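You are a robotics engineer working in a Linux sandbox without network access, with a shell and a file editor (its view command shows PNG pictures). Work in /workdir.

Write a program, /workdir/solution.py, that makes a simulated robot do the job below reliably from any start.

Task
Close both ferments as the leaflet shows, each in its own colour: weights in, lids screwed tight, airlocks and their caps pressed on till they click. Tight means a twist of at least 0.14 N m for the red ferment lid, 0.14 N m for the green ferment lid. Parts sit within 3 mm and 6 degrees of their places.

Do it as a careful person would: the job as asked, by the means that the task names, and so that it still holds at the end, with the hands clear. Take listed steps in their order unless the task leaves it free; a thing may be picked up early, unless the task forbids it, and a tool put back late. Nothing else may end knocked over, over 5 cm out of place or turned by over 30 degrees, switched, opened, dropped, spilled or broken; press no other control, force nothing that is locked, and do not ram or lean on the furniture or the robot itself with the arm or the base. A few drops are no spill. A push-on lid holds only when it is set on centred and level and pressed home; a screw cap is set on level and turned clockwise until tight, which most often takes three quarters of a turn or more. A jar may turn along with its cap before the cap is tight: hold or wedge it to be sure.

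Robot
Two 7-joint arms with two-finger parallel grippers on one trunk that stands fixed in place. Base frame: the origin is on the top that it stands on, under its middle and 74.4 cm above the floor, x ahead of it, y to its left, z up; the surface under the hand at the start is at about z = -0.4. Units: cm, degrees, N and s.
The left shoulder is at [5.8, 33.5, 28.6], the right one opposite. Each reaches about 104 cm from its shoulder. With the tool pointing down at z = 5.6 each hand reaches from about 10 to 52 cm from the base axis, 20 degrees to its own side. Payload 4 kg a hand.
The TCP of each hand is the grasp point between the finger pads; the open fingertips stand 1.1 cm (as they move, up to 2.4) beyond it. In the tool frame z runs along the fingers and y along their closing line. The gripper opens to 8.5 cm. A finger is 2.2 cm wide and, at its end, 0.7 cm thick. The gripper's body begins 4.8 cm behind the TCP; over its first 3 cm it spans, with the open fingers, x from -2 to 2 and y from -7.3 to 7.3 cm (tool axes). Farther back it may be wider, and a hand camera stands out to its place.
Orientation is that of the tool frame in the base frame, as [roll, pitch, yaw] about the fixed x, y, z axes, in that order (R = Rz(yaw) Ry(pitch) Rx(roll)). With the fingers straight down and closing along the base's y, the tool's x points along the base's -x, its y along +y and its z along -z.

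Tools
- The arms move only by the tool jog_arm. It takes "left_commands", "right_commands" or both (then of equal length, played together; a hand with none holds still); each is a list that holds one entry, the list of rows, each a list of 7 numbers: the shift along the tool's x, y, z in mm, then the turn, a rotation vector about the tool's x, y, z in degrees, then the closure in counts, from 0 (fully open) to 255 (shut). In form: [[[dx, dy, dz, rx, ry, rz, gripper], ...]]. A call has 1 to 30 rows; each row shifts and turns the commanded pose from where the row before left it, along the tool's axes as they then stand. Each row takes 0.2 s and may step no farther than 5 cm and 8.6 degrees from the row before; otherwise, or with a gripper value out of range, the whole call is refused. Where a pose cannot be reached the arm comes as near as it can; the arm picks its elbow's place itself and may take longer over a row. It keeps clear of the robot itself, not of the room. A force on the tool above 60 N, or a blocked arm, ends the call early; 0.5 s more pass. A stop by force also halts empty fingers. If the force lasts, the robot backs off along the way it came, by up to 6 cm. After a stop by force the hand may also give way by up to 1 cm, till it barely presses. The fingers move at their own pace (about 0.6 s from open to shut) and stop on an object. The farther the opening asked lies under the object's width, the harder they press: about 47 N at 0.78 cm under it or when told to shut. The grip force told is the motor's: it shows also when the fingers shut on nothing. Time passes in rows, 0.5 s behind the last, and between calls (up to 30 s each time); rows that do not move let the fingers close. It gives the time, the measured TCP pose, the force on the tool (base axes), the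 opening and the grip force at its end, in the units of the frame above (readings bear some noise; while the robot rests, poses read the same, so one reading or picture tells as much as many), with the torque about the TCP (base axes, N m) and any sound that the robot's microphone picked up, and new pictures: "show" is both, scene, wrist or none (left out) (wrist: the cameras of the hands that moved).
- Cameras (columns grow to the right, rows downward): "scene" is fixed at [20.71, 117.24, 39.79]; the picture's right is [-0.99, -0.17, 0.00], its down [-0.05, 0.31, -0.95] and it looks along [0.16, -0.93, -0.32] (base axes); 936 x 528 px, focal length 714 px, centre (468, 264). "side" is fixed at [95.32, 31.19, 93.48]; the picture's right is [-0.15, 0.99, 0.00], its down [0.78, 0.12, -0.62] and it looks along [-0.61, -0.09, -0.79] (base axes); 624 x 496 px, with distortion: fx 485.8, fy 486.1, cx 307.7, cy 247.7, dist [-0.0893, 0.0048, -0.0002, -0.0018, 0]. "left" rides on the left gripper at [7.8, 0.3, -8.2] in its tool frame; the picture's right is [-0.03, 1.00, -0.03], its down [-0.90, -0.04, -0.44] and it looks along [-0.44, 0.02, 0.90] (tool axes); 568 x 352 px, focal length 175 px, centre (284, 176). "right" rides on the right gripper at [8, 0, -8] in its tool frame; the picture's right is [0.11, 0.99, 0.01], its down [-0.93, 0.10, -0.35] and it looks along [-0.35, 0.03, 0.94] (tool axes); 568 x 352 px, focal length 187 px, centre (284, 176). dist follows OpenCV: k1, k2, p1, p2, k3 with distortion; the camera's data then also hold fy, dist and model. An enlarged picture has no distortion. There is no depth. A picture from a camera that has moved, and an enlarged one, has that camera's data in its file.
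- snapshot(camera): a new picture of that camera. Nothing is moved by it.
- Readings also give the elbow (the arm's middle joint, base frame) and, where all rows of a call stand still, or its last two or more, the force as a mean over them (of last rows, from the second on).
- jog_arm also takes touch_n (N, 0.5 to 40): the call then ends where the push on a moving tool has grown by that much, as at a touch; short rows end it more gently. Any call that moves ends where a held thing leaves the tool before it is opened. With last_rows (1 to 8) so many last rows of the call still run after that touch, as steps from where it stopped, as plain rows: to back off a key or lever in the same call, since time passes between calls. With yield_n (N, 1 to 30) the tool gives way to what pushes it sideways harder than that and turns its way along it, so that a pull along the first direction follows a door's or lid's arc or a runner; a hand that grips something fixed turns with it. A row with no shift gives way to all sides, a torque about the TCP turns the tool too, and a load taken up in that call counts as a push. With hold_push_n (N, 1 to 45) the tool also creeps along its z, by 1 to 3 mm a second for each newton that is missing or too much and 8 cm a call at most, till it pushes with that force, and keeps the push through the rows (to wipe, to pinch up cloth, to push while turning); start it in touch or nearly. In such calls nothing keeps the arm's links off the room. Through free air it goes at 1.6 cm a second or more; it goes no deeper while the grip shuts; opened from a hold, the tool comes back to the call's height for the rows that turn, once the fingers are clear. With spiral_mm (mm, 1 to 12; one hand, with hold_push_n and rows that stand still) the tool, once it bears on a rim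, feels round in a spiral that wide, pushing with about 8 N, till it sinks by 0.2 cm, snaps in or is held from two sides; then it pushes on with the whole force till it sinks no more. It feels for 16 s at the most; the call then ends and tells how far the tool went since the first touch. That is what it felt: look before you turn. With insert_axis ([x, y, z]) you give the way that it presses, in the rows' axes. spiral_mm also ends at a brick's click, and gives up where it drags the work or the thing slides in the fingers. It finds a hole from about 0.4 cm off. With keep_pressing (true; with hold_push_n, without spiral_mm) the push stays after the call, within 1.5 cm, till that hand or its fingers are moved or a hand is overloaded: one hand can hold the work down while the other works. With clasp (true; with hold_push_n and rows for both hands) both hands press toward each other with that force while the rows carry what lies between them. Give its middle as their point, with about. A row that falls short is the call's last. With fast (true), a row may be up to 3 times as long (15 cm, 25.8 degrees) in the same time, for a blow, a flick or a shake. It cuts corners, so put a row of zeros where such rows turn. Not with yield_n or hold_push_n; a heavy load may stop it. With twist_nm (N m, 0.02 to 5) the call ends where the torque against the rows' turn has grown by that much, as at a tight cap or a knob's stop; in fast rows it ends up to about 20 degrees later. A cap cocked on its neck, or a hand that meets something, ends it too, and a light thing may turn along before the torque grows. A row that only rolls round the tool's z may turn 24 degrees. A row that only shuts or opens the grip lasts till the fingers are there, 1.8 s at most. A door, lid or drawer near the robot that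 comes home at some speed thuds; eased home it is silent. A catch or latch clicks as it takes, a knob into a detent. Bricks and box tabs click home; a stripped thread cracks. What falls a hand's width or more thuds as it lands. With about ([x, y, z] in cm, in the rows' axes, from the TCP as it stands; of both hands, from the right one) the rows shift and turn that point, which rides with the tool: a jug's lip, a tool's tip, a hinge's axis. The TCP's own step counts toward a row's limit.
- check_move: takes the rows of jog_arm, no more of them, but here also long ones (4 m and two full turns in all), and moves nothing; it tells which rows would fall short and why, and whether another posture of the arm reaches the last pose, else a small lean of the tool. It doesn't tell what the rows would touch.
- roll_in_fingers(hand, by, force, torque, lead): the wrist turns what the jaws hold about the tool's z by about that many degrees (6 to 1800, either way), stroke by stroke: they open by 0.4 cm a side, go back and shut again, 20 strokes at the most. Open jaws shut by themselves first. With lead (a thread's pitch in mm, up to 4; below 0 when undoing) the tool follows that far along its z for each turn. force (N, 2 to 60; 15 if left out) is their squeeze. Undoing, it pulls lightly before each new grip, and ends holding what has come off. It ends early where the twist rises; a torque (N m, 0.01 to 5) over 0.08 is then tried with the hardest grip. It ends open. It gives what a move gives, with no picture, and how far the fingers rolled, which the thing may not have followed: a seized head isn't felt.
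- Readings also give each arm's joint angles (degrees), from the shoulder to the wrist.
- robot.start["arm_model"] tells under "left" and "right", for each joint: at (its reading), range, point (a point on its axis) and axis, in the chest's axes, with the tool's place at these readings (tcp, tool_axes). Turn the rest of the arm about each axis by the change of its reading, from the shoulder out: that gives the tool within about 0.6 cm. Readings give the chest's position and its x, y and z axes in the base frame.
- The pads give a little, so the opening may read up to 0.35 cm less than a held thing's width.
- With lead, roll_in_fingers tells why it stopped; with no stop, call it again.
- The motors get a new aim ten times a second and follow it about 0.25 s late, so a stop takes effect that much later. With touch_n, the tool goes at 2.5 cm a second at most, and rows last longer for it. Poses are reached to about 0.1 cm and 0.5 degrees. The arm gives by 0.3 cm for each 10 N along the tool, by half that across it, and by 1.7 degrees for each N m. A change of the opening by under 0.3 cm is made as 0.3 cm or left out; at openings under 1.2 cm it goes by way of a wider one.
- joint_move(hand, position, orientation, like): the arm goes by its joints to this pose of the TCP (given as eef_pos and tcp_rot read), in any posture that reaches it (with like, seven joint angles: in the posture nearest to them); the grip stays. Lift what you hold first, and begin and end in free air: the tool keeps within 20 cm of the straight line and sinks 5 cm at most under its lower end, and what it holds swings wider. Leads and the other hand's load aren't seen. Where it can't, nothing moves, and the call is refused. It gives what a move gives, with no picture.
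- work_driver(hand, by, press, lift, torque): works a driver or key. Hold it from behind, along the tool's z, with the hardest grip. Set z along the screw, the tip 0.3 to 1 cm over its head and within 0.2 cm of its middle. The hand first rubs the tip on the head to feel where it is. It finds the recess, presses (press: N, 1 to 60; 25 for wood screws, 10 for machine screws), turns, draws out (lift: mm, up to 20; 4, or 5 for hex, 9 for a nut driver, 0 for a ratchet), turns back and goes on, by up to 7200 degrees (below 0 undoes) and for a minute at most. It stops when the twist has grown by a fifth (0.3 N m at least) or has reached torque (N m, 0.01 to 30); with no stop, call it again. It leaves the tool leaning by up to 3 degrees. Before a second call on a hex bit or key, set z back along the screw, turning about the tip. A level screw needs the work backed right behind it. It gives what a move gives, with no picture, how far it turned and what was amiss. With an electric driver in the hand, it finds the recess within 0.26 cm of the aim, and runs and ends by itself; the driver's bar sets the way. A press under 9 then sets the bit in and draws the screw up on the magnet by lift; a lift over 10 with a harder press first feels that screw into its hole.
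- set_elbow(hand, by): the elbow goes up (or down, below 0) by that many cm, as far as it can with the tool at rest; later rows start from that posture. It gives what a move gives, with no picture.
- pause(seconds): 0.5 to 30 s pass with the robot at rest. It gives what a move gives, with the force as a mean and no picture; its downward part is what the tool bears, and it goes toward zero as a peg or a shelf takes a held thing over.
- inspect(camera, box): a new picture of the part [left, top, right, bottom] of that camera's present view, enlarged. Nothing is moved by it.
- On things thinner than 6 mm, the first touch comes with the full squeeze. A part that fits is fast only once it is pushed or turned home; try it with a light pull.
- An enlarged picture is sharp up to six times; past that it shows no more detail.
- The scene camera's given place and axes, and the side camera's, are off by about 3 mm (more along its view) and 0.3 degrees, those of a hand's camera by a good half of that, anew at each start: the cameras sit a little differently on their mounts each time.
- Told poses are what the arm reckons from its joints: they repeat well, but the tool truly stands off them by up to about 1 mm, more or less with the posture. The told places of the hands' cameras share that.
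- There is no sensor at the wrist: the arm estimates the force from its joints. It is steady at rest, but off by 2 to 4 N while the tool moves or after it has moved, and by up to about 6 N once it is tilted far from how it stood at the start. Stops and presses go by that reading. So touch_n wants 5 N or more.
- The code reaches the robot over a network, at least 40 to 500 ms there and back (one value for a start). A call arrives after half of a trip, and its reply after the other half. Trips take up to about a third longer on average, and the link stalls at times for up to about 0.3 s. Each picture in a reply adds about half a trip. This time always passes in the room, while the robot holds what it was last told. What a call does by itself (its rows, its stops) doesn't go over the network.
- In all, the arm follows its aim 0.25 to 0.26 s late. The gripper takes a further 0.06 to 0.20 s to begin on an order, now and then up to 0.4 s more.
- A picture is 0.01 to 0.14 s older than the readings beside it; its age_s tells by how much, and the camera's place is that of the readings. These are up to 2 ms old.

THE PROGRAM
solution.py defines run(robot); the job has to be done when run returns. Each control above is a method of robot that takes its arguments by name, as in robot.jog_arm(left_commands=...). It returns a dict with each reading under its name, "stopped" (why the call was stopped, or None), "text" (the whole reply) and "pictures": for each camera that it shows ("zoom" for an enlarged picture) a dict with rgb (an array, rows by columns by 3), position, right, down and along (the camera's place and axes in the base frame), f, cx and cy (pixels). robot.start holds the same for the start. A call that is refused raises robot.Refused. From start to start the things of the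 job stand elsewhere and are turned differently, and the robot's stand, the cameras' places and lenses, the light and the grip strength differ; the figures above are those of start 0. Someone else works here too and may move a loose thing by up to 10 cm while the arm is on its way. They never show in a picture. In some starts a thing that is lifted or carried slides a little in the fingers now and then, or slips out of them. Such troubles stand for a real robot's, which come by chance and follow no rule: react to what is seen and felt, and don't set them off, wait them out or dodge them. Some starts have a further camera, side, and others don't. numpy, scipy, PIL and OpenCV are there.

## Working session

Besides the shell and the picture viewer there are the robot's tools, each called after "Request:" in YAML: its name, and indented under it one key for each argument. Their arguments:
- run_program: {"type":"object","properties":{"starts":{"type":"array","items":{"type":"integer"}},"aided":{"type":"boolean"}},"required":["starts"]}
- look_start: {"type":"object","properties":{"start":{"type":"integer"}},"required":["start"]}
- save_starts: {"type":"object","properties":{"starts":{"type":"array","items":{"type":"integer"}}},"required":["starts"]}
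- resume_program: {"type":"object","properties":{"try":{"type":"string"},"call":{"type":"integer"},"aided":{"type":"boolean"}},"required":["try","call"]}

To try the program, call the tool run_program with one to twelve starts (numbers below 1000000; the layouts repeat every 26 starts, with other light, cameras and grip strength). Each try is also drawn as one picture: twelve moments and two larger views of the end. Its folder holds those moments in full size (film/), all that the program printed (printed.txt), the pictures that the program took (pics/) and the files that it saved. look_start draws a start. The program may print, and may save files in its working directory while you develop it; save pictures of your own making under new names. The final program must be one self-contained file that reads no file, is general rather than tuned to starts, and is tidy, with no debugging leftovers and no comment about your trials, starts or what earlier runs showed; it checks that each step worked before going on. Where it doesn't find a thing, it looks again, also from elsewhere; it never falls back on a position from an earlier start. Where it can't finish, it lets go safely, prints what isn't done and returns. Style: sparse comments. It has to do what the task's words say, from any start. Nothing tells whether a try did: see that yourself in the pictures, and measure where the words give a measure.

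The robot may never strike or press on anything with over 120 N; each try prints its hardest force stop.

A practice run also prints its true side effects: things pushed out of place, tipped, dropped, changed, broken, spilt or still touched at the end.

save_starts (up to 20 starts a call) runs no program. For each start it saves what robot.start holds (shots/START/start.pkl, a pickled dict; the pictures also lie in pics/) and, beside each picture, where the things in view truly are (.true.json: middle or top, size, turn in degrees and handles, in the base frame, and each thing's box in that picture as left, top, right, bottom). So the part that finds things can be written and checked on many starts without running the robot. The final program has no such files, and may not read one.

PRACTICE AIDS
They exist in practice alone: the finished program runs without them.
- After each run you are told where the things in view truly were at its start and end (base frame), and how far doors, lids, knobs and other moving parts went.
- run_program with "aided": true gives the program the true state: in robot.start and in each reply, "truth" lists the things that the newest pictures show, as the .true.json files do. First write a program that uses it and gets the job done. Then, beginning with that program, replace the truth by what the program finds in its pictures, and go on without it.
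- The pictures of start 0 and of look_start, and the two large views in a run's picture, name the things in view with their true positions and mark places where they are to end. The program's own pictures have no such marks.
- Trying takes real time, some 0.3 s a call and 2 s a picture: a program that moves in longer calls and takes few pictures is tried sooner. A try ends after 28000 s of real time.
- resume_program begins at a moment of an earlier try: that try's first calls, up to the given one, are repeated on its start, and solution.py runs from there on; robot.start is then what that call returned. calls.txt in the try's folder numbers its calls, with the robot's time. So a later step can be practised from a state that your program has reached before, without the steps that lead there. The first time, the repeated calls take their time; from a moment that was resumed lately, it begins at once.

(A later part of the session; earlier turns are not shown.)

```bash
cd /workdir; cat src/20_view.py src/25_fit.py
```

```text
# ---------------------------------------------------------------- pictures

def blur(image, sigma):
    return cv2.GaussianBlur(np.asarray(image, np.float32), (0, 0), sigma)


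def sample(image, pixels):
    """Interpolate the image at (column, row) pairs; zero outside it."""
    flat = np.asarray(pixels, np.float32).reshape(-1, 2)
    rows = np.zeros((len(flat) // 1024 + 1, 1024, 2), np.float32)
    rows.reshape(-1, 2)[:len(flat)] = flat
    values = cv2.remap(image, rows, None, cv2.INTER_LINEAR)
    return values.reshape(-1, *image.shape[2:])[:len(flat)].reshape(pixels.shape[:-1] + image.shape[2:])


def camera_of(picture):
    axes = np.transpose([picture['right'], picture['down'], picture['along']])
    return Pose(np.array(picture['position']), Rotation.from_matrix(axes).as_matrix())


class View:
    """A picture with its camera."""

    def __init__(self, picture, correction=ORIGIN):
        self.rgb = np.asarray(picture['rgb'])
        self.camera = camera_of(picture) @ correction
        self.eye, self.axes = self.camera.p, self.camera.rot.T
        self.f = picture['f']
        self.centre = np.array([picture['cx'], picture['cy']]) - 0.5
        self.clear = np.pad(np.ones(np.array(self.rgb.shape[:2]) - 6, np.uint8), 3)
        self._tints = {}

    def project(self, points):
        local = (points - self.eye) @ self.axes.T
        return self.f * local[..., :2] / np.maximum(local[..., 2:], 0.5) + self.centre

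    def scale(self, point):
        """Pixels to the cm at that point."""
        return self.f / np.maximum((point - self.eye) @ self.axes[2], 0.5)

    def shows(self, points):
        return sample(self.clear, self.project(points)) > 0

    def hide(self, cloud):
        hull = cv2.convexHull(self.project(cloud).astype(np.int32))
        cv2.fillConvexPoly(self.clear, hull, 0)
        cv2.polylines(self.clear, [hull], True, 0, int(4 + self.f / 60))

    def trace(self, shape, pose):
        """The shape's outline: its points, their pixels, normals and visible lengths in cm."""
        points, steps, facing = shape.outline(pose, self.eye)
        pixels = self.project(points)
        along = (self.project(points + 0.01 * steps) - pixels) * 100
        return points, pixels, unit(along[..., ::-1] * [1, -1]), facing * norm(along) / self.scale(points)

    def tensor(self):
        smooth = blur(self.rgb, 0.8)
        gx, gy = (cv2.Sobel(smooth, -1, i, 1 - i, scale=1 / 8) for i in (1, 0))
        xx, yy = dot(gx, gx), dot(gy, gy)
        return np.dstack([xx - yy, 2 * dot(gx, gy), xx + yy])

    def grain(self):
        return float(np.median(self.tensor[::4, ::4, 2]))

    def edges(self, pixels, spread):
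        """At these pixels, the edge direction as (cos, sin) of the doubled angle, fading where there is no edge,
        and the mask."""
        spread, flat, size = max(spread, 0.7), pixels.reshape(-1, 2), self.clear.shape[::-1]
        low = np.clip([axis.min() - 3 * spread for axis in flat.T], 0, np.subtract(size, 2)).astype(np.int16)
        high = np.clip([axis.max() + 3 * spread for axis in flat.T], low + 2, size).astype(np.int16)
        window = np.s_[low[1]:high[1], low[0]:high[0]]
        tensor = blur(self.tensor[window], spread)
        tensor /= tensor[..., 2:] + 2 * self.grain + 8 / spread
        tensor[..., 2] = 1
        return sample(tensor * self.clear[window][..., None], pixels - low)

    def hues(self):
        """For each pixel, how much redder than wood it is, and how blue."""
        r, g, b = cv2.split(np.log(blur(self.rgb, 1.5) + 10))
        blue = b - (r + g) / 2
        return r - g + 0.35 * blue - 0.05, blue

    def tint(self, colour):
        """How much each pixel looks red, green or pale."""
        if colour not in self._tints:
            hue, blue = self.hues()
            if colour == 'red':
                likeness = ramp(hue, 0.1, 0.35)
            elif colour == 'green':
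                likeness = ramp(-hue, 0.17, 0.35) * ramp(-blue, 0, 0.12)
            else:
                wood = np.median(blue[::4, ::4][hue[::4, ::4] > -0.1])
                # Pale parts let some of what lies under them shine through.
                blue += 0.25 * (blue - cv2.blur(blue, [int(10 * self.f / max(self.eye[2], 10))] * 2))
                likeness = ramp(blue, min(wood + 0.03, -0.2), -0.05) * ramp(np.abs(hue + 0.1), 0.3, 0.2)
            self._tints[colour] = np.float32(likeness)
        return self._tints[colour]


def stitch(tiles):
    """Join overlapping enlargements of one view, evening out their exposure."""
    centres = np.array([[tile['cx'], tile['cy']] for tile in tiles])
    centre = centres.max(0)
    rows, columns = tiles[0]['rgb'].shape[:2]
    size = tuple((np.ptp(centres, axis=0) + [columns, rows]).astype(int))
    feather = np.float32(np.outer(np.bartlett(rows) + 1e-3, np.bartlett(columns) + 1e-3))
    total, weight = np.zeros((*size[::-1], 3), np.float32), np.zeros(size[::-1], np.float32)
    for tile, shift in zip(tiles, centre - centres):
        move = np.c_[np.eye(2), shift]
        rgb = cv2.warpAffine(np.float32(tile['rgb']), move, size, flags=cv2.INTER_CUBIC,
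                             borderMode=cv2.BORDER_REPLICATE)
        share = cv2.warpAffine(feather, move, size)
        both = (share > 0) & (weight > 0)
        if both.any():
            rgb *= (total[both] / weight[both, None]).mean(0) / np.maximum(rgb[both].mean(0), 1)
        total += rgb * share[..., None]
        weight += share
    rgb = np.maximum(total, 0) / np.maximum(weight, 1e-9)[..., None]
    return dict(tiles[-1], rgb=np.float16(rgb), cx=centre[0], cy=centre[1])
# ---------------------------------------------------------------- fitting outlines

FREE = (0.5, 0.5, 0.5, 10, 10, 10)
LEVEL = (1, 1, 1, 0.01, 0.01, 5)
SIDEWAYS = (1, 1, 0.02, 0.01, 0.01, 5)
GRIPPED = (0.04, 0.02, 0.04, 0.3, 0.7, 0.3)
SLID = (0.08, 0.02, 0.12, 0.3, 1.5, 0.3)
RESTING = (0.1, 0.1, 0.02, 0.1, 0.1, 0.1)
FIXED = (0.02, 0.02, 0.02, 0.1, 0.1, 0.1)


@dataclass
class Fit:
    pose: Pose
    match: float

    def __lt__(self, other):
        return self.match < other.match


def doubled(normals):
    return np.stack([normals[..., 0] ** 2 - normals[..., 1] ** 2, 2 * normals[..., 0] * normals[..., 1]], -1)


def nearest_edges(view, pixels, normals, spread):
    """For each outline pixel, how far along its normal an edge lies, and how sure that is."""
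    step = max(0.6, spread / 5)
    offsets = step * np.arange(-int(3 * spread / step) - 1, int(3 * spread / step) + 2)
    line = pixels[:, None] + offsets[:, None] * normals[:, None]
    aside = normals[:, None, ::-1] * [1, -1]
    tensor = sum(sample(view.tensor, line + k * aside) for k in (-1.5, 0, 1.5)) / 3
    across = dot(tensor[..., :2], doubled(normals)[:, None])
    strength = np.sqrt(np.maximum(2.5 * across - 1.5 * tensor[..., 2], 0))
    before, here, after = strength[:, :-2], strength[:, 1:-1], strength[:, 2:]
    peak = (here > before) & (here >= after)
    offsets = offsets[1:-1] + peak * 0.5 * step * (before - after) / np.minimum(before - 2 * here + after, -1e-6)
    near = peak * np.exp(-0.5 * (offsets / spread) ** 2)
    sure = (near * here ** 2 / (here ** 2 + 1.5 * view.grain + 4)).max(1)
    share = (near * here) ** 2
    return (share * offsets).sum(1) / (share.sum(1) + 1e-9), sure


def refine(shape, pose, views, loose=FREE, pivot=None, start=0.25):
    """Move the pose till its outline lies on the edges in all views.

    loose tells how far it is expected to shift along and turn about the pivot's axes.
    Each picture may slide a little as well, since no camera's aim is known exactly.
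    """
    pivot = pivot or pose
    stiffness = np.concatenate([1 / np.square(loose)] + [[(400 / view.f) ** 2] * 2 for view in views])
    state, moved = np.zeros(len(stiffness)), pose
    for spread in [*np.geomspace(start, 0.04, 9), 0.04, 0.04]:
        normal, gradient, found, length = np.diag(stiffness), -stiffness * state, 0, 0
        for i, view in enumerate(views):
            points, pixels, normals, lengths = view.trace(shape, moved)
            lengths = lengths * view.shows(points)
            if lengths.sum() < 1:
                continue
            points, pixels, normals, lengths = (item[lengths > 0] for item in (points, pixels, normals, lengths))
            scale, slide = np.median(view.scale(points)), slice(6 + 2 * i, 8 + 2 * i)
            offsets, sure = nearest_edges(view, pixels + state[slide], normals, max(spread * scale, 1.0))
            pull = dot(view.project(points + 0.01 * np.eye(3)[:, None]) - pixels, normals).T * 100
            rows = np.zeros((len(points), len(state)))
            rows[:, :3] = pull @ pivot.rot
            rows[:, 3:6] = np.radians(np.cross(points - pivot.p, pull) @ pivot.rot)
            rows[:, slide] = normals
            weighted = rows.T * lengths * sure / (0.5 + (0.03 * scale) ** 2)
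            normal, gradient = normal + weighted @ rows, gradient + weighted @ offsets
            found, length = found + lengths @ sure, length + lengths.sum()
        state = state + np.linalg.solve(normal, gradient)
        change = Pose(state[:3], Rotation.from_rotvec(state[3:6], degrees=True).as_matrix())
        moved = pivot @ change @ pivot.inverse() @ pose
    return Fit(moved, found / (length + 1))


def rank(shape, poses, shifts, views, spread, colour=None):
    """Score every pose at every shift by edge directions and colour, shaped (poses, shifts)."""
    count = len(poses.p)
    found, length, tinted, seen = np.zeros((4, count, len(shifts)))
    batches = np.array_split(np.arange(count), 1 + count * (len(shifts) + 10) // 5000)
    for view in views:
        middle = shape.outline(poses[::1 + count // 50], view.eye)[0].mean((0, 1))
        slides = np.float32(view.project(middle + shifts) - view.project(middle))[:, None]
        for batch in batches:
            _, pixels, normals, lengths = view.trace(shape, poses[batch])
            edges = view.edges(np.float32(pixels)[:, None] + slides, spread * view.scale(middle))
            wanted = np.float32(np.dstack([doubled(normals) * lengths[..., None], 0 * lengths]))
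            found[batch] += (edges.reshape(*edges.shape[:2], -1) @ wanted.reshape(len(batch), -1, 1))[..., 0]
            length[batch] += (edges[..., 2] @ np.float32(lengths)[..., None])[..., 0]
            if colour:
                inside = np.float32(view.project(poses[batch].place(shape.inside)))[:, None] + slides
                clear = sample(view.clear, inside)
                tinted[batch] += (sample(view.tint(colour), inside) * clear).sum(-1)
                seen[batch] += clear.sum(-1)
    return found / (0.5 * length + 0.5 * length.max() + 1) + 0.5 * tinted / (seen + 1)


def peaks(score, size, count):
    """Indices of the highest local maxima."""
    tops = np.argwhere((score == ndimage.maximum_filter(score, size)) & (score > 0))
    return [tuple(top) for top in tops[np.argsort(-score[tuple(tops.T)])[:count]]]


def distinct_best(scores, axes, count, degrees):
    """Indices of the best scores whose axes lie at least so far apart."""
    for _ in range(count):
        i = scores.argmax()
        yield i
        scores = scores - 10 * (angle(axes, axes[i]) < degrees)


def blobs(shape, colour, views, area, floor, doubt):
    """Places within the area (x and y ranges) where all views show a patch of this colour."""
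    radius = min(shape.core[0], 2.4)
    heights = np.arange(min(shape.radius, shape.height / 2), min(shape.core[2], 6) + THICK + 0.6)
    axes = [np.arange(*area[0], 0.4), np.arange(*area[1], 0.4), floor + heights]
    cells = grid(*axes).reshape(*map(len, axes), 3)
    total, seen = 0, 0
    for view in views:
        pixels = view.project(cells)
        clear = sample(view.clear, pixels)
        total, seen = total + clear * np.log(sample(view.tint(colour), pixels) + 0.15), seen + clear
    agreed = (np.exp(total / np.maximum(seen, 1)) - 0.15) * (seen >= min(2, len(views)))
    patch = ndimage.gaussian_filter(agreed, (1.3 * radius, 1.3 * radius, 0))
    around = [np.roll(patch, at, (0, 1)) for at in np.rint(circle(shape.radius + 2.2)[:, :2] / 0.4).astype(int)]
    score = patch - np.quantile(around, 0.7, axis=0)
    tops = {top: score[top] * (1 - 2 * doubt(cells[top])) for top in peaks(score, (9, 9, 15), 40)}
    return [cells[top] for top in sorted(tops, key=tops.get)[-(9 if colour == 'pale' else 5):] if tops[top] > 0.05]


def track(shape, pose, views, distance=0.6, degrees=8.0, starts=1):
    """The best fit within this distance and lean of the pose."""
    middle = Pose(pose.at(shape.height / 2), pose.rot)
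    leans = np.linspace(-degrees, degrees, 1 + 2 * int(np.ceil(degrees * max(shape.height, 4) / 48)))
    turns = Rotation.from_rotvec(grid(leans, leans, [0]), degrees=True).as_matrix()
    poses = middle @ Pose(np.zeros((len(turns), 3)), turns) @ middle.inverse() @ pose
    steps = np.linspace(-distance, distance, 7)
    shifts = grid(steps, steps, steps[1:-1])
    score = rank(shape, poses, shifts, views, distance / 6)
    fits = [refine(shape, poses[i].shifted(shifts[score[i].argmax()]), views, FREE, middle, distance / 4)
            for i in distinct_best(score.max(1), poses.axis, starts, 0.5 * degrees)]
    return max(fits)


def polish(shape, pose, views):
    """The best fit near a rough one, whose lean may be far off if the part is flat."""
    return track(shape, pose, views, 0.7, 33 if shape.height < 3 else 10, starts=6)


def realign(shape, pose, views, loose):
    """The best fit of something that stands as before, but may have been nudged."""
    rough = track(shape, pose, views, 0.6, 0).pose.at(shape.height / 2) - pose.at(shape.height / 2)
    fits = [refine(shape, pose.shifted(shift), views, loose, start=0.12)
            for shift in (0, rough * loose[:3], *circle(0.3, 0, 4))]
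    return max(fits, key=lambda fit: fit.match - 0.1 * norm(fit.pose.p - pose.p))


def fit_held(shape, tool, held, view):
    """The best fit of a part in the fingers, which leave it free only to slide and to pitch."""
    slides = grid(np.linspace(-0.9, 0.9, 19), np.linspace(-21, 21, 15), np.linspace(-1.6, 2.72, 28))
    doubts = np.abs(slides) @ [0.1, 0.004, 0.03]
    poses = tool @ Pose(slides * [1, 0, 1], turn(Y, slides[:, 1])) @ held
    score = rank(shape, poses, np.zeros((1, 3)), [view], 0.06)[:, 0] - doubts
    unmoved = refine(shape, tool @ held, [view], GRIPPED, tool, 0.12)
    results = [(unmoved.match + 0.03, unmoved)]
    straight = np.flatnonzero(norm(slides[:, :2]) < 0.01)
    for i in [*np.argsort(-score)[:6], *straight[np.argsort(-score[straight])[:2]]]:
        fit = refine(shape, poses[i], [view], SLID, tool, 0.08)
        results.append((fit.match - doubts[i], fit))
    return max(results, key=lambda result: result[0])[1]


AXES = np.vstack([direction(tilt, np.linspace(0, 360, 1 + int(29 * np.sin(np.radians(tilt))), endpoint=False))
                  for tilt in (0, 18, 34, 50, 63, 76, 90, 104, 118, 134, 156, 180)])


def nearest_views(views, point):
    return sorted((view for view in views if view.shows(point)), key=lambda view: norm(view.eye - point))[:4]


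def search(shape, colour, views, area, floor, doubt):
    """Scored fits of a part that rests in any attitude on the floor, or a board higher, within the area."""
    axes, steps = np.tile(AXES, (2, 1)), np.linspace(-1, 1, 9) * (0.8 + 0.1 * shape.height)
    shifts, guesses = grid(steps, steps, [0]), []
    for spot in blobs(shape, colour, views, area, floor, doubt):
        near = nearest_views(views, spot)
        feet = spot - np.mean(shape.core[1:]) * axes
        feet[:, 2] = floor + shape.underside(axes) + np.repeat([0, THICK], len(AXES))
        poses = Pose(feet, frame(axes, [0.3, 0.4, 0.5]))
        score = rank(shape, poses, shifts, near, 0.5 * steps[5], colour)
        best = score.max(1) + 0.04 * (axes[:, 2] > 0.99) - 0.05 * (axes[:, 2] < -0.4)
        guesses += [(best[i] - doubt(spot), poses[i].shifted(shifts[score[i].argmax()]), near)
                    for i in distinct_best(best, axes, 3, 20)]
    for _, pose, near in sorted(guesses, key=lambda guess: -guess[0])[:8]:
        fit = track(shape, pose, near)
        if shape.ends_alike and fit.pose.axis[2] < 0:
            fit.pose = flipped(shape, fit.pose)
        tint = tint_of(shape, fit.pose, colour, near)
        shown = sum(view.shows(fit.pose.place(shape.cloud)).mean() for view in near)
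        if tint > 0.25:
            yield fit.match + 0.2 * min(tint, 0.8) - 0.4 * ramp(shown, 1.8, 0.8), fit


def tint_of(shape, pose, colour, views):
    points = pose.place(shape.inside)
    values = [sample(view.tint(colour), view.project(points))[view.shows(points)] for view in views]
    return np.concatenate([[0], *values]).mean()


def flipped(shape, pose):
    return pose @ Pose(shape.flip * UP, DOWN)


def openness(shape, pose, views):
    """How much the foot end of a cup looks like its open one: dark within, and with the right edges."""
    darkness = []
    for view in views:
        grey = view.rgb.mean(2, np.float32)
        rim = np.max([sample(grey, view.project(pose.place(circle(r))))
                      for r in np.linspace(shape.bore, shape.radius - 0.04, 4)], axis=0)
        inside = sample(grey, view.project(pose.place(circle(0.75 * shape.bore))))
        darkness.append(np.median(np.log((rim + 10) / (inside + 10))))
    this_way, other_way = (refine(shape, way, views).match for way in (pose, flipped(shape, pose)))
    return np.mean(darkness) + 3 * (this_way - other_way)


def camera_correction(tool, views):
    """How a hand camera sits off its told place, judged by where it sees the open pads."""
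    camera, steps = views[0].camera, np.linspace(-0.56, 0.56, 17)
    shifts = grid(steps, steps, steps) @ camera.rot.T
    best = shifts[rank(PADS, tool.shifted(shifts), np.zeros((1, 3)), views, 0.03).argmax()]
    fit = refine(PADS, tool.shifted(best), views, (0.5, 0.5, 0.5, 0.01, 0.01, 0.3), camera, 0.05)
    return camera.inverse() @ tool @ fit.pose.inverse() @ camera, fit.match


def find_slabs(slab, views, area, heights, count):
    """Fits of a slab that lies flat within the area at one of these heights, the best first."""
    cell, half = 0.4, 40
    points, steps, _ = slab.outline(ORIGIN, np.array([1, 1, 1e3]))
    flat = steps / np.sqrt(norm(steps))[:, None]
    levels, yaws = np.unique(points[steps[:, 2] == 0, 2].round(1)), np.arange(0, 180, 4)
    xs, ys = np.arange(*area[0], cell), np.arange(*area[1], cell)
    score = np.zeros((len(heights), len(yaws), len(xs), len(ys)), np.float32)
    for (i, height), level in itertools.product(enumerate(heights), levels):
        cells = grid(xs, ys, [height + level]).reshape(len(xs), len(ys), 3)
        total, seen = 0, 0.7
        for view in views:
            pixels = view.project(cells)
            edges = view.edges(pixels, 0.2 * view.f / (view.eye[2] - height))
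            ways = unit(view.project(cells + 0.1 * direction(90, [0, 45])[:, None, None]) - pixels)
            total, seen = total - dot(edges[..., :2], doubled(ways)), seen + edges[..., 2]
        chosen = points[:, 2].round(1) == level
        for j, rot in enumerate(turn(UP, yaws)):
            kernel = np.zeros((2 * half + 1, 2 * half + 1, 2), np.float32)
            at = np.rint(points[chosen] @ rot.T / cell).astype(int) + half
            np.add.at(kernel, (at[:, 0], at[:, 1]), doubled(flat[chosen] @ rot.T))
            score[i, j] += sum(cv2.filter2D(np.float32(total[k] / seen), -1, kernel[..., k]) for k in (0, 1))
    fits = []
    for x, y in peaks(score.max((0, 1)), 11, count):
        i, j = np.unravel_index(score[..., x, y].argmax(), score.shape[:2])
        poses = [Pose(np.array([xs[x], ys[y], heights[i]]), turn(UP, yaws[j] + more)) for more in (0, 180)]
        fits.append(max(refine(slab, pose, views, LEVEL, start=0.4) for pose in poses))
    return sorted(fits, reverse=True)


def surface_points(views, table):
    """Points on textured surfaces, by stereo between pictures taken a few cm apart."""
    main = views[0]
    logs = [np.log(blur(view.rgb, 0.7) + 20) for view in views]
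    texture, *others = (image - blur(image, 3) for image in logs)
    power = blur(dot(texture, texture), 1.8)
    pixels = grid(*map(np.arange, power.shape))[:, ::-1].reshape(*power.shape, 2)
    rays = np.dstack([(pixels - main.centre) / main.f, np.ones_like(power)]) @ main.axes
    corners = ([120, 120, 240, 240], [200, 360, 360, 200])
    nearness, step = np.linspace(1 / 150, 1 / (main.eye[2] - table - 29), 110, retstep=True)
    score = np.zeros((len(nearness), *power.shape), np.float32)
    for layer, near in zip(score, nearness):
        level = main.eye - rays[corners] / rays[corners][:, 2:] / near
        for view, other in zip(views[1:], others):
            move = cv2.getPerspectiveTransform(np.float32(view.project(level)), np.float32(pixels[corners]))
            moved = cv2.warpPerspective(other, move, power.shape[::-1])
            layer += blur(dot(texture, moved), 1.8) / (power + blur(dot(moved, moved), 1.8) + 0.0006)
    best = np.array([rows.argmax(0) for rows in score.swapaxes(0, 1)]).clip(1, len(nearness) - 2)
    before, here, after = (np.take_along_axis(score, best[None] + i, 0)[0] for i in (-1, 0, 1))
    for i, layer in enumerate(score):
        layer[np.abs(best - i) < 5] = -1
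    sure = np.int16(best * ((here > 0.75) & (here > score.max(0) + 0.12) & (rays[..., 2] < -0.2)) * main.clear)
    cv2.filterSpeckles(sure, 0, 25, 1)
    near = nearness[best] + 0.5 * step * (before - after) / np.minimum(before - 2 * here + after, -1e-6)
    chosen = (sure > 0) & (dot(texture, texture) > power)
    return main.eye - rays[chosen] / rays[chosen][:, 2:] / near[chosen][:, None]
```

```bash
cd /workdir; cat src/30_world.py src/40_hand.py
```

```text
# ---------------------------------------------------------------- what is where

BENCH = ((4, 64), (-76, 76))
COLOURS = ('red', 'green')
ARM_POST = Round([(7, -2, 1), (5.2, 0, 21), (6.5, 21, 36)])
MAST = [(Round([(8, -2, 12)]), ORIGIN), (Round([(3, 0, 80)]), Pose(10 * UP, turn(Y, -16)))]
# Each kind of part: what carries it, the height of its foot on that, and how far it slides in.
SEATS = {
    'jar': (None, 0.2, 1.9),
    'weight': ('jar', 7.83, 3.67),
    'lid': ('jar', 10.22, 1.28),
    'airlock': ('lid', 0.78, 1.22),
    'bell': ('airlock', 3.22, 5.28),
    'cap': ('airlock', 7.67, 0.83),
}


@dataclass(eq=False)
class Part:
    kind: str
    ferment: str
    pose: Pose = None
    fitted: bool = False
    astray: bool = False
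    tries: int = 0
    false_places: list = field(default_factory=list)
    bumps: list = field(default_factory=list)

    @property
    def shape(self):
        return SHAPES[self.kind]

    @property
    def colour(self):
        return 'pale' if self.kind in ('weight', 'bell') else self.ferment

    @property
    def entry(self):
        return SEATS[self.kind][2]

    @property
    def middle(self):
        return self.pose.at(self.shape.height / 2)

    @property
    def lies_either_way(self):
        """Whether its ends can't be told apart from above."""
        return self.kind in ('jar', 'bell', 'cap') and abs(self.pose.axis[2]) < 0.5

    def __str__(self):
        return f"{self.ferment} ferment's {self.kind}"


class World:
    """The table, the stand, the boards, the parts, and all other things as a field of distances."""

    CELL, CORNER, SIZE = 0.7, np.array([-10, -95, -3]), (140, 272, 60)

    def __init__(self, shoulders):
        self.parts = {(colour, kind): Part(kind, colour) for kind in SHAPES for colour in COLOURS}
        self.posts = [(ARM_POST, Pose(at_height(shoulder, 0))) for shoulder in shoulders] + MAST
        self.table, self.stand, self.boards = 0, None, []
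        self.sockets = {}
        self.clutter = np.full(self.SIZE, 50, np.float32)

    def ring(self, colour):
        return self.stand @ self.sockets[colour][0]

    def carrier(self, part):
        return self.parts.get((part.ferment, SEATS[part.kind][0]))

    def stack(self, colour):
        return [part for part in self.parts.values() if part.fitted and part.ferment == colour]

    def seat(self, part):
        carrier = self.carrier(part)
        return (carrier.pose if carrier else self.ring(part.ferment)) @ Pose(SEATS[part.kind][1] * UP)

    def read_furniture(self, views):
        stands = find_slabs(STAND, views, BENCH, (-0.9, 0.1), 3)
        if not stands or stands[0].match < 0.4:
            raise Setback('the stand is not in sight')

        def redder_first(stand):
            labels = np.array([(stand @ place).place(LABEL) for place, _ in STAND.sockets])
            hues = [sample(view.hues()[0], view.project(labels)).mean(1) for view in views if view.shows(labels).all()]
            return sum(first - second for first, second in hues)

        ways = [stands[0].pose @ Pose(np.zeros(3), turn(UP, yaw)) for yaw in (0, 180)]
        ways[1] = ways[1].shifted(ways[0].place(RING_MIDDLE)[0] - ways[1].place(RING_MIDDLE)[0])
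        self.stand = refine(STAND, max(ways, key=lambda way: abs(redder_first(way))), views, LEVEL).pose
        self.sockets = dict(zip(COLOURS, STAND.sockets[::1 if redder_first(self.stand) > 0 else -1]))
        self.table = self.stand.p[2]
        self.boards = []
        for fit in find_slabs(BOARD, views, BENCH, [self.table], 7):
            apart = all(norm(fit.pose.p - slab.p) > 12 for slab in [self.stand, *self.boards])
            if apart and fit.match > 0.45 and tint_of(BOARD, fit.pose, 'pale', views) < 0.3:
                self.boards.append(Pose(at_height(fit.pose.p, self.table), fit.pose.rot))
        del self.boards[len(COLOURS):]
        for part in self.parts.values():
            if part.fitted:
                part.pose = self.seat(part)

    def perches(self):
        """The tops of what is on the stand, where a falling part may come to rest."""
        for colour in COLOURS:
            tops = [part.pose.at(part.shape.height) for part in self.stack(colour)]
            yield max([self.ring(colour).at(RING.height), *tops], key=lambda top: top[2])

    def sinking(self, shape, pose):
        """How deep a part at this pose would be in the table or a board."""
        under = at_height(pose.at(shape.height / 2), self.table + THICK / 2)
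        on_board = any(BOARD.distance(board.inverse().place(under[None]))[0] < -0.5 for board in self.boards)
        return self.table + on_board * THICK * (abs(pose.axis[2]) > 0.95) + shape.underside(pose.axis) - pose.p[2]

    def seek(self, part, views, area):
        """Search these views for a loose part, away from where the others are."""
        shape, others = part.shape, [other for other in self.parts.values() if other.pose and other is not part]

        def doubt(place):
            taken = any(other.shape.distance(other.pose.inverse().place(place[None]))[0] < 0.1 for other in others)
            refuted = sum(norm(place - false) < 2 for false in part.false_places)
            remote = min(norm((place - slab.p)[:2]) for slab in [self.stand, *self.boards])
            return taken + 0.12 * refuted + 0.015 * max(remote - 20, 0) * (not part.tries)

        def merit(result):
            score, fit = result
            overturned = fit.pose.axis[2] < -0.2 and area is BENCH and not part.tries
            unlikely = overturned + ramp(self.sinking(shape, fit.pose), 0.4, 1.2)
            return score - doubt(fit.pose.at(shape.height / 2)) - 0.2 * unlikely

        zones = [(area, self.table)]
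        if part.tries:
            zones += [(top[:2, None] + [-5, 5], top[2] - THICK) for top in self.perches()]
        results = [result for zone in zones for result in search(shape, part.colour, views, *zone, doubt)]
        if not results:
            return Fit(None, 0)
        rough = max(results, key=merit)[1]
        return max(rough, polish(shape, rough.pose, nearest_views(views, rough.pose.at(shape.height / 2))))

    def read_parts(self, views):
        loose = [part for part in self.parts.values() if not part.fitted]
        for part in loose:
            part.pose = None
        for kind in ('lid', 'weight', 'cap', 'jar', 'airlock', 'bell'):
            pair = [part for part in loose if part.kind == kind]
            for part in pair:
                best = Fit(None, 0.75 * part.shape.sure)
                for area in [BENCH, *(board.p[:2, None] + [-17, 17] for board in self.boards)]:
                    if best.match < 1.1 * part.shape.sure:
                        best = max(best, self.seek(part, views, area))
                part.pose = best.pose
            if len(pair) == 2 and all(part.colour == 'pale' and part.pose for part in pair):
                first, second = pair
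                if (first.pose.p - second.pose.p) @ (self.ring(first.ferment).p - self.ring(second.ferment).p) < 0:
                    first.pose, second.pose = second.pose, first.pose
        for part in loose:
            part.astray = not part.pose or part.pose.axis[2] < -0.2

    def read_clutter(self, points):
        self.clutter[:] = 50
        points = points[points[:, 2] > self.table + 1]
        points = points[self.gaps(points, floor=False) > 2]
        cells = np.rint((points - self.CORNER) / self.CELL).astype(int)
        cells = cells[((cells >= 0) & (cells < self.SIZE)).all(1)]
        counts = np.zeros(self.SIZE, np.float32)
        np.add.at(counts, tuple(cells.T), 1)
        solid = (counts > 0) & (27 * ndimage.uniform_filter(counts, 3) > 5.5)
        levels = np.arange(self.SIZE[2])
        tops = ndimage.grey_closing((solid * levels).max(2), (3, 9))
        free = levels >= tops[..., None] + (tops[..., None] > 0)
        outside, inside = (np.float32(ndimage.distance_transform_edt(side, self.CELL)) for side in (free, ~free))
        self.clutter = np.where(free, outside, self.CELL - inside)

    def gaps(self, points, without=(), floor=True):
        """The distance from each point to the nearest thing, as far as 6 cm."""
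        flat = points.reshape(-1, 3)
        cells = (flat - self.CORNER) / self.CELL
        gaps = np.minimum(ndimage.map_coordinates(self.clutter, cells.T, order=1, mode='nearest'), 6)
        if floor:
            gaps = np.minimum(gaps, flat[:, 2] - self.table)
        bodies = [(part.shape, part.pose) for part in self.parts.values() if part.pose and part not in without]
        bodies += [(STAND, self.stand)] * bool(self.stand) + [(BOARD, board) for board in self.boards]
        for shape, pose in bodies + self.posts:
            corners = pose.place(shape.cloud)
            near = ((flat > corners.min(0) - 6) & (flat < corners.max(0) + 6)).all(1)
            gaps[near] = np.minimum(gaps[near], shape.distance(pose.inverse().place(flat[near])))
        return gaps.reshape(points.shape[:-1])

    def hides(self, points, eyes, without):
        """Which points lie behind other parts, for each of the eyes."""
        hidden = np.zeros((len(eyes), len(points)), bool)
        for part in self.parts.values():
            if part.pose and part not in without:
                into = part.pose.inverse()
                hidden |= part.shape.hides(into.place(points), into.place(eyes)[:, None], part.shape.body)
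        return hidden
# ---------------------------------------------------------------- one arm

class Hand:
    """One arm with its gripper and camera. `held` is the pose of its `part` in the tool frame."""

    def __init__(self, robot, readings, side):
        self.robot, self.readings, self.side = robot, readings, side
        self.chain = Chain(readings['arm_model'][side], readings['chest position'], readings['chest axes'])
        self.mirror = np.array([1, np.sign(self.chain.shoulder[1]), 1])
        picture = readings['pictures'][side]
        self.mount = self.pose.inverse() @ camera_of(picture)
        self.f, self.centre = picture['f'], np.array([picture['cx'], picture['cy']])
        self.correction, self.opening = ORIGIN, OPEN
        self.other = self.part = self.held = None
        self.clicked = False

    def read(self, name):
        return np.array(self.readings[f'{self.side}_{name}'])

    @property
    def pose(self):
        return Pose(self.read('eef_pos'), Rotation.from_euler('xyz', self.read('tcp_rot'), degrees=True).as_matrix())

    @property
    def load(self):
        return self.pose @ self.held

    @property
    def width(self):
        return float(self.read('gripper_width'))

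    @property
    def posture(self):
        return self.chain.nearest(self.pose, self.read('joint angles'))[0]

    @property
    def roll(self):
        """How far the wrist is turned clockwise."""
        return self.read('joint angles')[6] * np.sign(self.chain.axes[6] @ self.chain.rot[:, 2])

    @property
    def cloud(self):
        """Points on the gripper and its load, in the tool frame."""
        load = [self.held.place(self.part.shape.cloud)] if self.part else []
        return np.vstack(tool_blocks(max(self.width, self.opening)) + load)

    def note(self, reply):
        self.readings.update(reply)
        self.clicked |= bool(re.search('heard:.*(snap|click)', reply['text']))
        if self.part and ('left the tool' in reply['text'] or self.width < self.opening + 0.12):
            part = self.part
            part.pose, self.part, self.held = self.load, None, None
            raise Dropped(f'the {part} slipped out')
        return reply['stopped']

    def jog(self, steps, **options):
        """Play rows of shifts and turns; return why they stopped early, if they did."""
        closure = round(255 * (1 - np.clip(self.opening / OPEN, 0, 1)))
        rows = [[*map(float, step), closure] for step in steps]
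        for first in range(0, len(rows), 30):
            if stop := self.note(self.robot.jog_arm(**{f'{self.side}_commands': [rows[first:first + 30]]}, **options)):
                return stop
        return None

    def follow(self, path, **options):
        """Play a path whose first pose stands for the present one."""
        starts = Pose(np.vstack([self.pose.p, path.p[1:-1]]), np.concatenate([[self.pose.rot], path.rot[1:-1]]))
        steps = starts.inverse() @ path[1:]
        return self.jog(np.c_[10 * steps.p, Rotation.from_matrix(steps.rot).as_rotvec(degrees=True)], **options)

    def line(self, goal, speed=15.0, **options):
        start = self.pose
        spin = Rotation.from_matrix(start.rot.T @ goal.rot).as_rotvec(degrees=True)
        shares = np.linspace(0, 1, 2 + int(max(norm(goal.p - start.p) / speed / 0.2, norm(spin) / 8)))[:, None]
        turns = Rotation.from_rotvec(shares * spin, degrees=True).as_matrix()
        return self.follow(Pose(start.p + shares * (goal.p - start.p), start.rot @ turns), **options)

    def swing_to(self, goal, posture):
        """Go by the joints; return why that stopped early, if it did. The arm stays put if it finds no way."""
        angles = Rotation.from_matrix(goal.rot @ turn(Y, 0.01)).as_euler('xyz', degrees=True)
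        try:
            return self.note(self.robot.joint_move(hand=self.side, position=goal.p.tolist(),
                                                   orientation=angles.tolist(), like=posture.tolist()))
        except self.robot.Refused:
            return None

    def trim(self, goal):
        """Go straight to the goal, and take up what is left of the move."""
        for _ in range(3):
            if not self.pose.near(goal, 0.04, 0.3):
                self.line(goal, 6)
        if not self.pose.near(goal, 0.3, 2):
            raise Setback(f'the {self.side} hand is kept from its place')

    def grip(self, opening):
        self.opening = min(opening, OPEN)
        self.jog(np.zeros((1, 6)))

    def release(self, opening):
        if self.part:
            self.part.pose = self.load
        self.part = self.held = None
        self.grip(opening)

    def enlarge(self, middle, zoom):
        size = np.rint(2 * self.centre / zoom)
        corner = np.clip(np.rint(middle - size / 2), 0, 2 * self.centre - size)
        box = [int(value) for value in (*corner, *(corner + size))]
        return self.robot.inspect(camera=self.side, box=box)['pictures']['zoom']

    def picture_of(self, cloud):
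        local = (self.pose @ self.mount).inverse().place(cloud)
        pixels = self.f * local[:, :2] / np.maximum(local[:, 2:], 1) + self.centre
        low, high = pixels.min(0), pixels.max(0)
        return self.enlarge((low + high) / 2, np.clip((2 * self.centre / (high - low)).min(), 1.2, 5.5))

    def view(self, picture, with_load=False):
        """The picture with the gripper masked out, and with_load its part too."""
        view = View(picture, self.correction)
        for block in tool_blocks(self.width)[:9]:
            view.hide(self.pose.place(block))
        if self.part and with_load:
            for r, low, high in self.part.shape.body:
                view.hide(self.load.place(np.vstack([circle(r + 0.1, low - 0.1), circle(r + 0.1, high)])))
        return view

    def look(self, shape, pose, margin=1.2, with_load=True):
        cloud = (pose.place(shape.cloud)[:, None] + circle(margin, 0, 6)).reshape(-1, 3)
        return self.view(self.picture_of(cloud), with_load)

    def would_see(self, tools, points):
        """Which points would be in the picture with the tool at each of these poses."""
        camera, (columns, rows) = self.pose @ self.mount, 2 * self.centre.astype(int)
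        blank = dict(zip(('right', 'down', 'along'), camera.rot.T), position=camera.p, f=self.f,
                     cx=self.centre[0], cy=self.centre[1], rgb=np.zeros((rows, columns, 3)))
        return self.view(blank, True).shows((self.pose @ tools.inverse()).place(points))

    def snapshot(self):
        return self.view(self.robot.snapshot(camera=self.side)['pictures'][self.side])

    def panorama(self):
        middles = self.centre * grid([0.685, 1.315], [0.333, 0.953])
        return self.view(stitch([self.enlarge(middle, 3) for middle in middles]))

    def calibrate(self):
        self.grip(OPEN)
        pads = [self.pose.place(grid([-2, 2], side * np.array([3.5, 5.8]), [-2, 2])) for side in (1, -1)]
        correction, match = camera_correction(self.pose, [View(self.picture_of(pad)) for pad in pads])
        if match > 0.7:
            self.correction = correction
```

```bash
cd /workdir; cat src/50_plan.py
```

```text
# ---------------------------------------------------------------- choosing grasps and ways

YAWS = np.arange(0, 360, 15)
DETOUR, TOO_COSTLY = 3, 7


@dataclass
class Grasp:
    """A way to hold a part: `held` is its pose in the tool frame; direct ones allow fitting it."""
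    held: Pose
    width: float
    direct: bool
    cost: float


def grasps(kind, width, height, depth, leans, direct, cost=0.0):
    """Grasps with the axis, at this height, lying depth behind the fingertips and leaning off the tool."""
    found = []
    for lean in {wrap(sign * lean) for lean in leans for sign in (1, -1)}:
        tool = Pose(height * UP, DOWN @ turn(Y, lean)).advanced(depth - reach(width))
        if SHAPES[kind].distance(tool.place(np.vstack(tool_blocks(width)[8:]))).min() > 0.4:
            found.append(Grasp(tool.inverse(), width, direct, cost + 0.5 * min(abs(lean) / 60, 1.5)))
    return found


GRASPS = {
    'jar': (grasps('jar', 6.0, 7.2, 0, [0], True) + grasps('jar', 6.0, 7.8, 1.3, [15, 30, 45], True, 0.4)
            + grasps('jar', 6.0, 6.8, 1.3, range(45, 95, 9), True, 0.3)
            + grasps('jar', 6.0, 5.5, 1.3, range(45, 95, 9), True)
            + grasps('jar', 6.0, 3.0, 1.3, [90, 120, 140], False)),
    'weight': (grasps('weight', 1.38, 1.75, 0, [0], True) + grasps('weight', 1.38, 2.3, 0.5, [20, 40, 60], False)
               + grasps('weight', 4.3, 0.6, 0.4, range(0, 181, 20), False, 0.3)),
    'lid': grasps('lid', 6.1, 0.3, 0, [0], True) + grasps('lid', 6.1, 0.9, 0.4, range(20, 181, 10), False),
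    'airlock': (grasps('airlock', 3.2, 5.5, 0, [0], True) + grasps('airlock', 3.2, 6.0, 0.9, range(15, 91, 15), True)
                + grasps('airlock', 3.2, 4.2, 0.9, [70, 90], True, 0.6)
                + grasps('airlock', 3.2, 7.4, 0.9, [50, 70, 90], True, 0.6)
                + grasps('airlock', 3.2, 5.5, 0.25, [90], False)
                + grasps('airlock', 3.2, 3.6, 0.7, [90, 105, 125, 145], False)),
    'bell': (grasps('bell', 2.1, 2.6, 0, [0], True) + grasps('bell', 2.1, 3.1, 0.6, range(15, 91, 15), True)
             + grasps('bell', 2.1, 3.0, 0.3, [45, 60], True, 0.3)
             + grasps('bell', 2.1, 1.2, 0.6, [90, 115, 140], False)),
    'cap': grasps('cap', 3.82, 0.3, 0, [0], True) + grasps('cap', 3.82, 0.7, 0.2, range(20, 181, 10), False),
}
# The tilts at which a part may be set down: up to 55 degrees it settles upright, at 90 it stays lying.
RESTS = {'jar': (0, 8, 90), 'weight': (0, 15, 30, 45, 55), 'lid': (0, 15, 30, 45, 55, 90),
         'airlock': (90,), 'bell': (0, 8, 90), 'cap': (0, 15, 30, 45, 90)}


@dataclass
class Pick:
    hand: Hand
    grasp: Grasp
    tool: Pose
    opening: float
    cost: float
    rest: Pose = None

    @property
    def hover(self):
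        return self.tool.advanced(-8)

    def __lt__(self, other):
        return self.cost < other.cost


def pinch(gaps, wanted, weight):
    """The cost of gaps that are narrower than wanted; steep once they close."""
    cost = weight * np.maximum(1 - gaps / wanted, 0) ** 2 + 10 * np.maximum(-gaps, 0)
    return cost.max(-1) + 2 * cost.mean(-1)


def crowding(world, tools, opening, without=()):
    """The cost of how near the tool comes to things at each of these poses."""
    blocks = tool_blocks(opening)
    gaps, fingers = world.gaps(tools.place(np.vstack(blocks)), without), sum(map(len, blocks[:4]))
    return pinch(gaps[..., :fingers], 0.5, 1.2) + pinch(gaps[..., fingers:], 2.5, 3)


def effort(hand, tools, also=()):
    """The cost of reaching each pose, and the poses in `also` from it in the same posture."""
    chain = hand.chain
    postures = chain.easiest(tools)
    strains = [chain.strain(postures)] + [chain.strain(chain.nearest(other, postures)) for other in also]
    bulges = tools.place(np.array([chain.wrist, chain.wrist / 2, 0.6 * hand.mount.p]))
    beside_other = pinch(norm(bulges[..., :2] - chain.shoulder[:2] * [1, -1]) - 12, 13, 1.6)
    at_mast = 10 * ramp(-bearing((bulges[:, 0] - chain.shoulder) * hand.mirror), 92, 102)
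    return np.max(strains, axis=0) + beside_other + at_mast + np.abs(postures - hand.posture).max(1) / 700


def placings(world, hand, part, held, width, targets, rise):
    """The least cost and its tool pose for bringing a held part down from `rise` to any of the targets."""
    tools = targets @ held.inverse()
    costs = effort(hand, tools, [tools.shifted(rise * UP), tools.advanced(-6)])
    able = costs < TOO_COSTLY
    if able.any():
        without = [other for other in world.parts.values() if other is part or other.fitted
                   and other.kind != 'lid' and norm((other.pose.p - targets.p[0])[:2]) < 1]
        costs[able] += np.maximum(crowding(world, tools[able], width + 1, without),
                                  crowding(world, tools[able].advanced(-5), width + 1, without))
    return costs.min(), tools[costs.argmin()]


def goal_of(world, part, held, width):
    """Where the part is let go: on its seat, or as near it as the fingers can follow."""
    seat = world.seat(part)
    if part.kind != 'bell':
        return seat
    free_length = held.inverse().place(tool_blocks(width)[0])[:, 2].min()
    return seat.advanced(part.entry - free_length + 0.15)


def fitting(world, hand, part, held, width):
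    """The cost and the tool pose of the best way to bring a held part to its seat."""
    return placings(world, hand, part, held, width, goal_of(world, part, held, width).spun(YAWS), part.entry + 5)


def picks(world, hands, part, pose, direct):
    """For each hand and grasp, the best way to take the part at this pose; the cheapest first."""
    found = []
    for hand, grasp in itertools.product(hands, GRASPS[part.kind]):
        if direct and not grasp.direct:
            continue
        tools = Pose(pose.p, any_frame(pose.axis)).spun(YAWS) @ grasp.held.inverse()
        costs = grasp.cost + effort(hand, tools, [tools.advanced(-8), tools.shifted(8 * UP)])
        costs += 2 * tools.rot[:, 2, 1] ** 2 + 0.004 * norm(pose.p - hand.chain.shoulder)
        able = (costs < TOO_COSTLY) & (tools.axis[:, 2] < 0.1)
        if able.any():
            tools, options = tools[able], []
            costs = costs[able] + crowding(world, tools, grasp.width, [part]) / 2
            for bump in part.bumps:
                costs += ramp(norm(tools.place(fingertips(grasp.width)) - bump).min(1), 2, 0)
            for slack, price in ((2.2, 0), (1.1, 0.3), (0.45, 1.1)):
                opening = grasp.width + slack
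                way = [crowding(world, tools.advanced(-back), opening, [part]) for back in (0, 3, 8)]
                total = costs + price + 0.3 * slack * len(part.bumps) + np.max(way, axis=0)
                options.append(Pick(hand, grasp, tools[total.argmin()], opening, total.min()))
            found.append(min(options))
    return sorted(found)


def direct_pick(world, hands, part, pose):
    """The best pick that takes the part from this pose straight to its seat."""
    best = Pick(None, None, None, 0, 4 * TOO_COSTLY)
    for pick in picks(world, hands, part, pose, True):
        if pick < best:
            pick.cost += fitting(world, pick.hand, part, pick.grasp.held, pick.grasp.width)[0]
            best = min(best, pick)
    return best


def free_spots(world, hand, part):
    """Level places with room to set the part down, each with the cost of going on from there."""
    hands = [hand, hand.other]
    groups = [board.place(grid(np.arange(-8, 9, 2), np.arange(-5, 6, 2), [THICK])) for board in world.boards]
    groups += [world.stand.place(grid(side * np.arange(0, 25, 3), np.arange(-18, 19, 3), [0])) for side in (1, -1)]
    chosen = []
    for spots in groups:
        around = world.gaps(spots[:, None] + np.vstack([circle(r, 3, 8) for r in (1, 3, 5)]), [part]).min(1)
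        tools = Pose(spots + 3 * UP, DOWN)[:, None].spun(YAWS[::6])
        strain = np.min([effort(one, tools.flat).reshape(len(spots), -1) for one in hands], axis=(0, 2))
        room = around + 0.2 * world.gaps(spots + 6 * UP, [part]) - strain - 0.02 * np.abs(spots[:, 0] - 34)
        if around[room.argmax()] > 2:
            spot = spots[room.argmax()]
            chosen.append((spot, direct_pick(world, hands, part, Pose(spot)).cost))
    return chosen


def resting_place(world, hand, part, held, width, spots):
    """The cost, tool pose and final pose of the best way to set a held part down."""
    options = [(np.inf, None, None)]
    for (spot, onward), tilt in itertools.product(spots, RESTS[part.kind]):
        for rot in turn(Y, [tilt, -tilt][:1 + (tilt > 0)]):
            local = Pose(at_height(-rot[:, 2] * part.shape.height / 2, part.shape.underside(rot[:, 2])), rot)
            cost, tool = placings(world, hand, part, held, width, Pose(spot).spun(YAWS) @ local, 8)
            cost += onward + tilt / 25 + 0.005 * norm(spot - part.pose.p)
            options.append((cost, tool, tool @ held if tilt == 90 else Pose(spot)))
    return min(options, key=lambda option: option[0])


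def choose_pick(world, hands, part):
    """The best pick from which the part can be fitted, or else be set down to be taken anew."""
    best = direct_pick(world, hands, part, part.pose)
    if best.cost > DETOUR + 1:
        spots = free_spots(world, hands[0], part)
        for pick in picks(world, hands, part, part.pose, False)[:12]:
            cost, _, pick.rest = resting_place(world, pick.hand, part, pick.grasp.held, pick.grasp.width, spots)
            pick.cost += cost + DETOUR
            best = min(best, pick)
    if best.hand is None:
        raise Setback(f'no way to take the {part}')
    return best


def paced(chain, knots):
    """Postures from knot to knot, straight in the joints and a row apart."""
    fine = np.vstack([np.linspace(a, b, 40) for a, b in itertools.pairwise(knots)])
    poses = chain.forward(fine)
    steps = poses[:-1].inverse() @ poses[1:]
    rows = np.maximum(norm(steps.p) / 4, np.degrees(Rotation.from_matrix(steps.rot).magnitude()) / 7)
    clock = np.concatenate([[0], np.cumsum(rows + 1e-6)])
    ticks = np.linspace(0, clock[-1], int(clock[-1]) + 2)
    return np.stack([np.interp(ticks, clock, joint) for joint in fine.T], 1)


def clearance(world, hand, postures, without=()):
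    """How near the arm and its load come to anything in each posture."""
    spine = hand.chain.spine(postures)
    other_arm = hand.other.chain.spine(hand.other.read('joint angles')[None])[0]
    return np.min([world.gaps(hand.chain.forward(postures).place(hand.cloud), [hand.part, *without]).min(1),
                   world.gaps(spine[:, 8:16]).min(1) - 4,
                   norm(spine[:, :, None] - other_arm).min((1, 2)) - 12.5], axis=0)


def route(world, hand, posture):
    """Postures that lead to this one, raised and drawn in as far as things require."""
    options = []
    for span, top in itertools.product((100, 55, 40), world.table + np.array([0, 14, 20, 27, 35, 45])):
        corners = [hand.chain.raised(end, top, span) for end in (hand.posture, posture)]
        postures = paced(hand.chain, [hand.posture, *corners, posture])
        gaps = clearance(world, hand, postures)[1:-1, None]
        cramped = np.sum(pinch(gaps, 3.5, 3) + pinch(gaps, 1, 30))
        options.append((cramped + 0.1 * len(postures), postures))
        if cramped < 0.1:
            break
    postures = min(options, key=lambda option: option[0])[1]
    gaps = clearance(world, hand, postures, [part for part in world.parts.values() if part.astray])
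    if gaps.min() < min(gaps[0] - 0.2, gaps[-1] - 0.2, 0.3):
        raise Setback(f'no free way for the {hand.side} hand')
    return postures


def turning_room(world, hand, lid, way=1):
    """How far the tool can turn over the lid: clockwise, or with way = -1 back."""
    steps = np.arange(5, 161 - way * hand.roll, 5)
    body = np.vstack(tool_blocks(OPEN)[6:-1])
    gaps = world.gaps(hand.pose.spun(way * np.r_[0, steps]).place(body), [lid, *world.stack(lid.ferment)]).min(1)
    return 5 * np.cumprod(gaps[1:] > min(gaps[0] - 0.1, 0.7)).sum()


def overlooks(hand, point, rings):
    """Tool poses, fingers down, that have the camera on these rings (radius, height) over the point."""
    eyes = point + np.vstack([circle(radius, height, 8) for radius, height in rings])
    tools = Pose(eyes)[:, None] @ ORIGIN.spun(YAWS[::3]) @ Pose(np.zeros(3), DOWN) @ Pose(-hand.mount.p)
    return tools.flat


def vantages(world, hand, shape, pose, tools, count, without, endwise):
    """Tool poses, out of these, from which the shape is best seen from different sides, or endwise its foot."""
    points = pose.place(shape.ring_points)
    eyes = (tools @ hand.mount).p
    seen = np.mean(hand.would_see(tools, points) & ~world.hides(points, eyes, without), axis=1)
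    costs = effort(hand, tools) + 0.02 * norm(tools.p - tools.p.mean(0)) + 3 * (1 - seen + ramp(seen, 0.3, 0))
    gaps = world.gaps(tools.place(hand.cloud), [hand.part])
    costs += np.where(gaps.min(1) > 0.8, pinch(gaps, 3, 4), np.inf)
    costs += 3 * endwise * ramp(angle(pose.p - eyes, pose.axis), 60, 80)
    if np.isinf(costs.min()):
        raise Setback(f'no room for the {hand.side} hand to look')
    chosen = []
    for _ in range(count):
        chosen.append(costs.argmin())
        costs += 4 * ramp(angle(eyes - pose.p, eyes[chosen[-1]] - pose.p), 24, 5)
        costs += angle(tools.rot[..., 0], tools.rot[chosen[-1], :, 0]) / 300
    return [tools[i] for i in reversed(chosen)]
```

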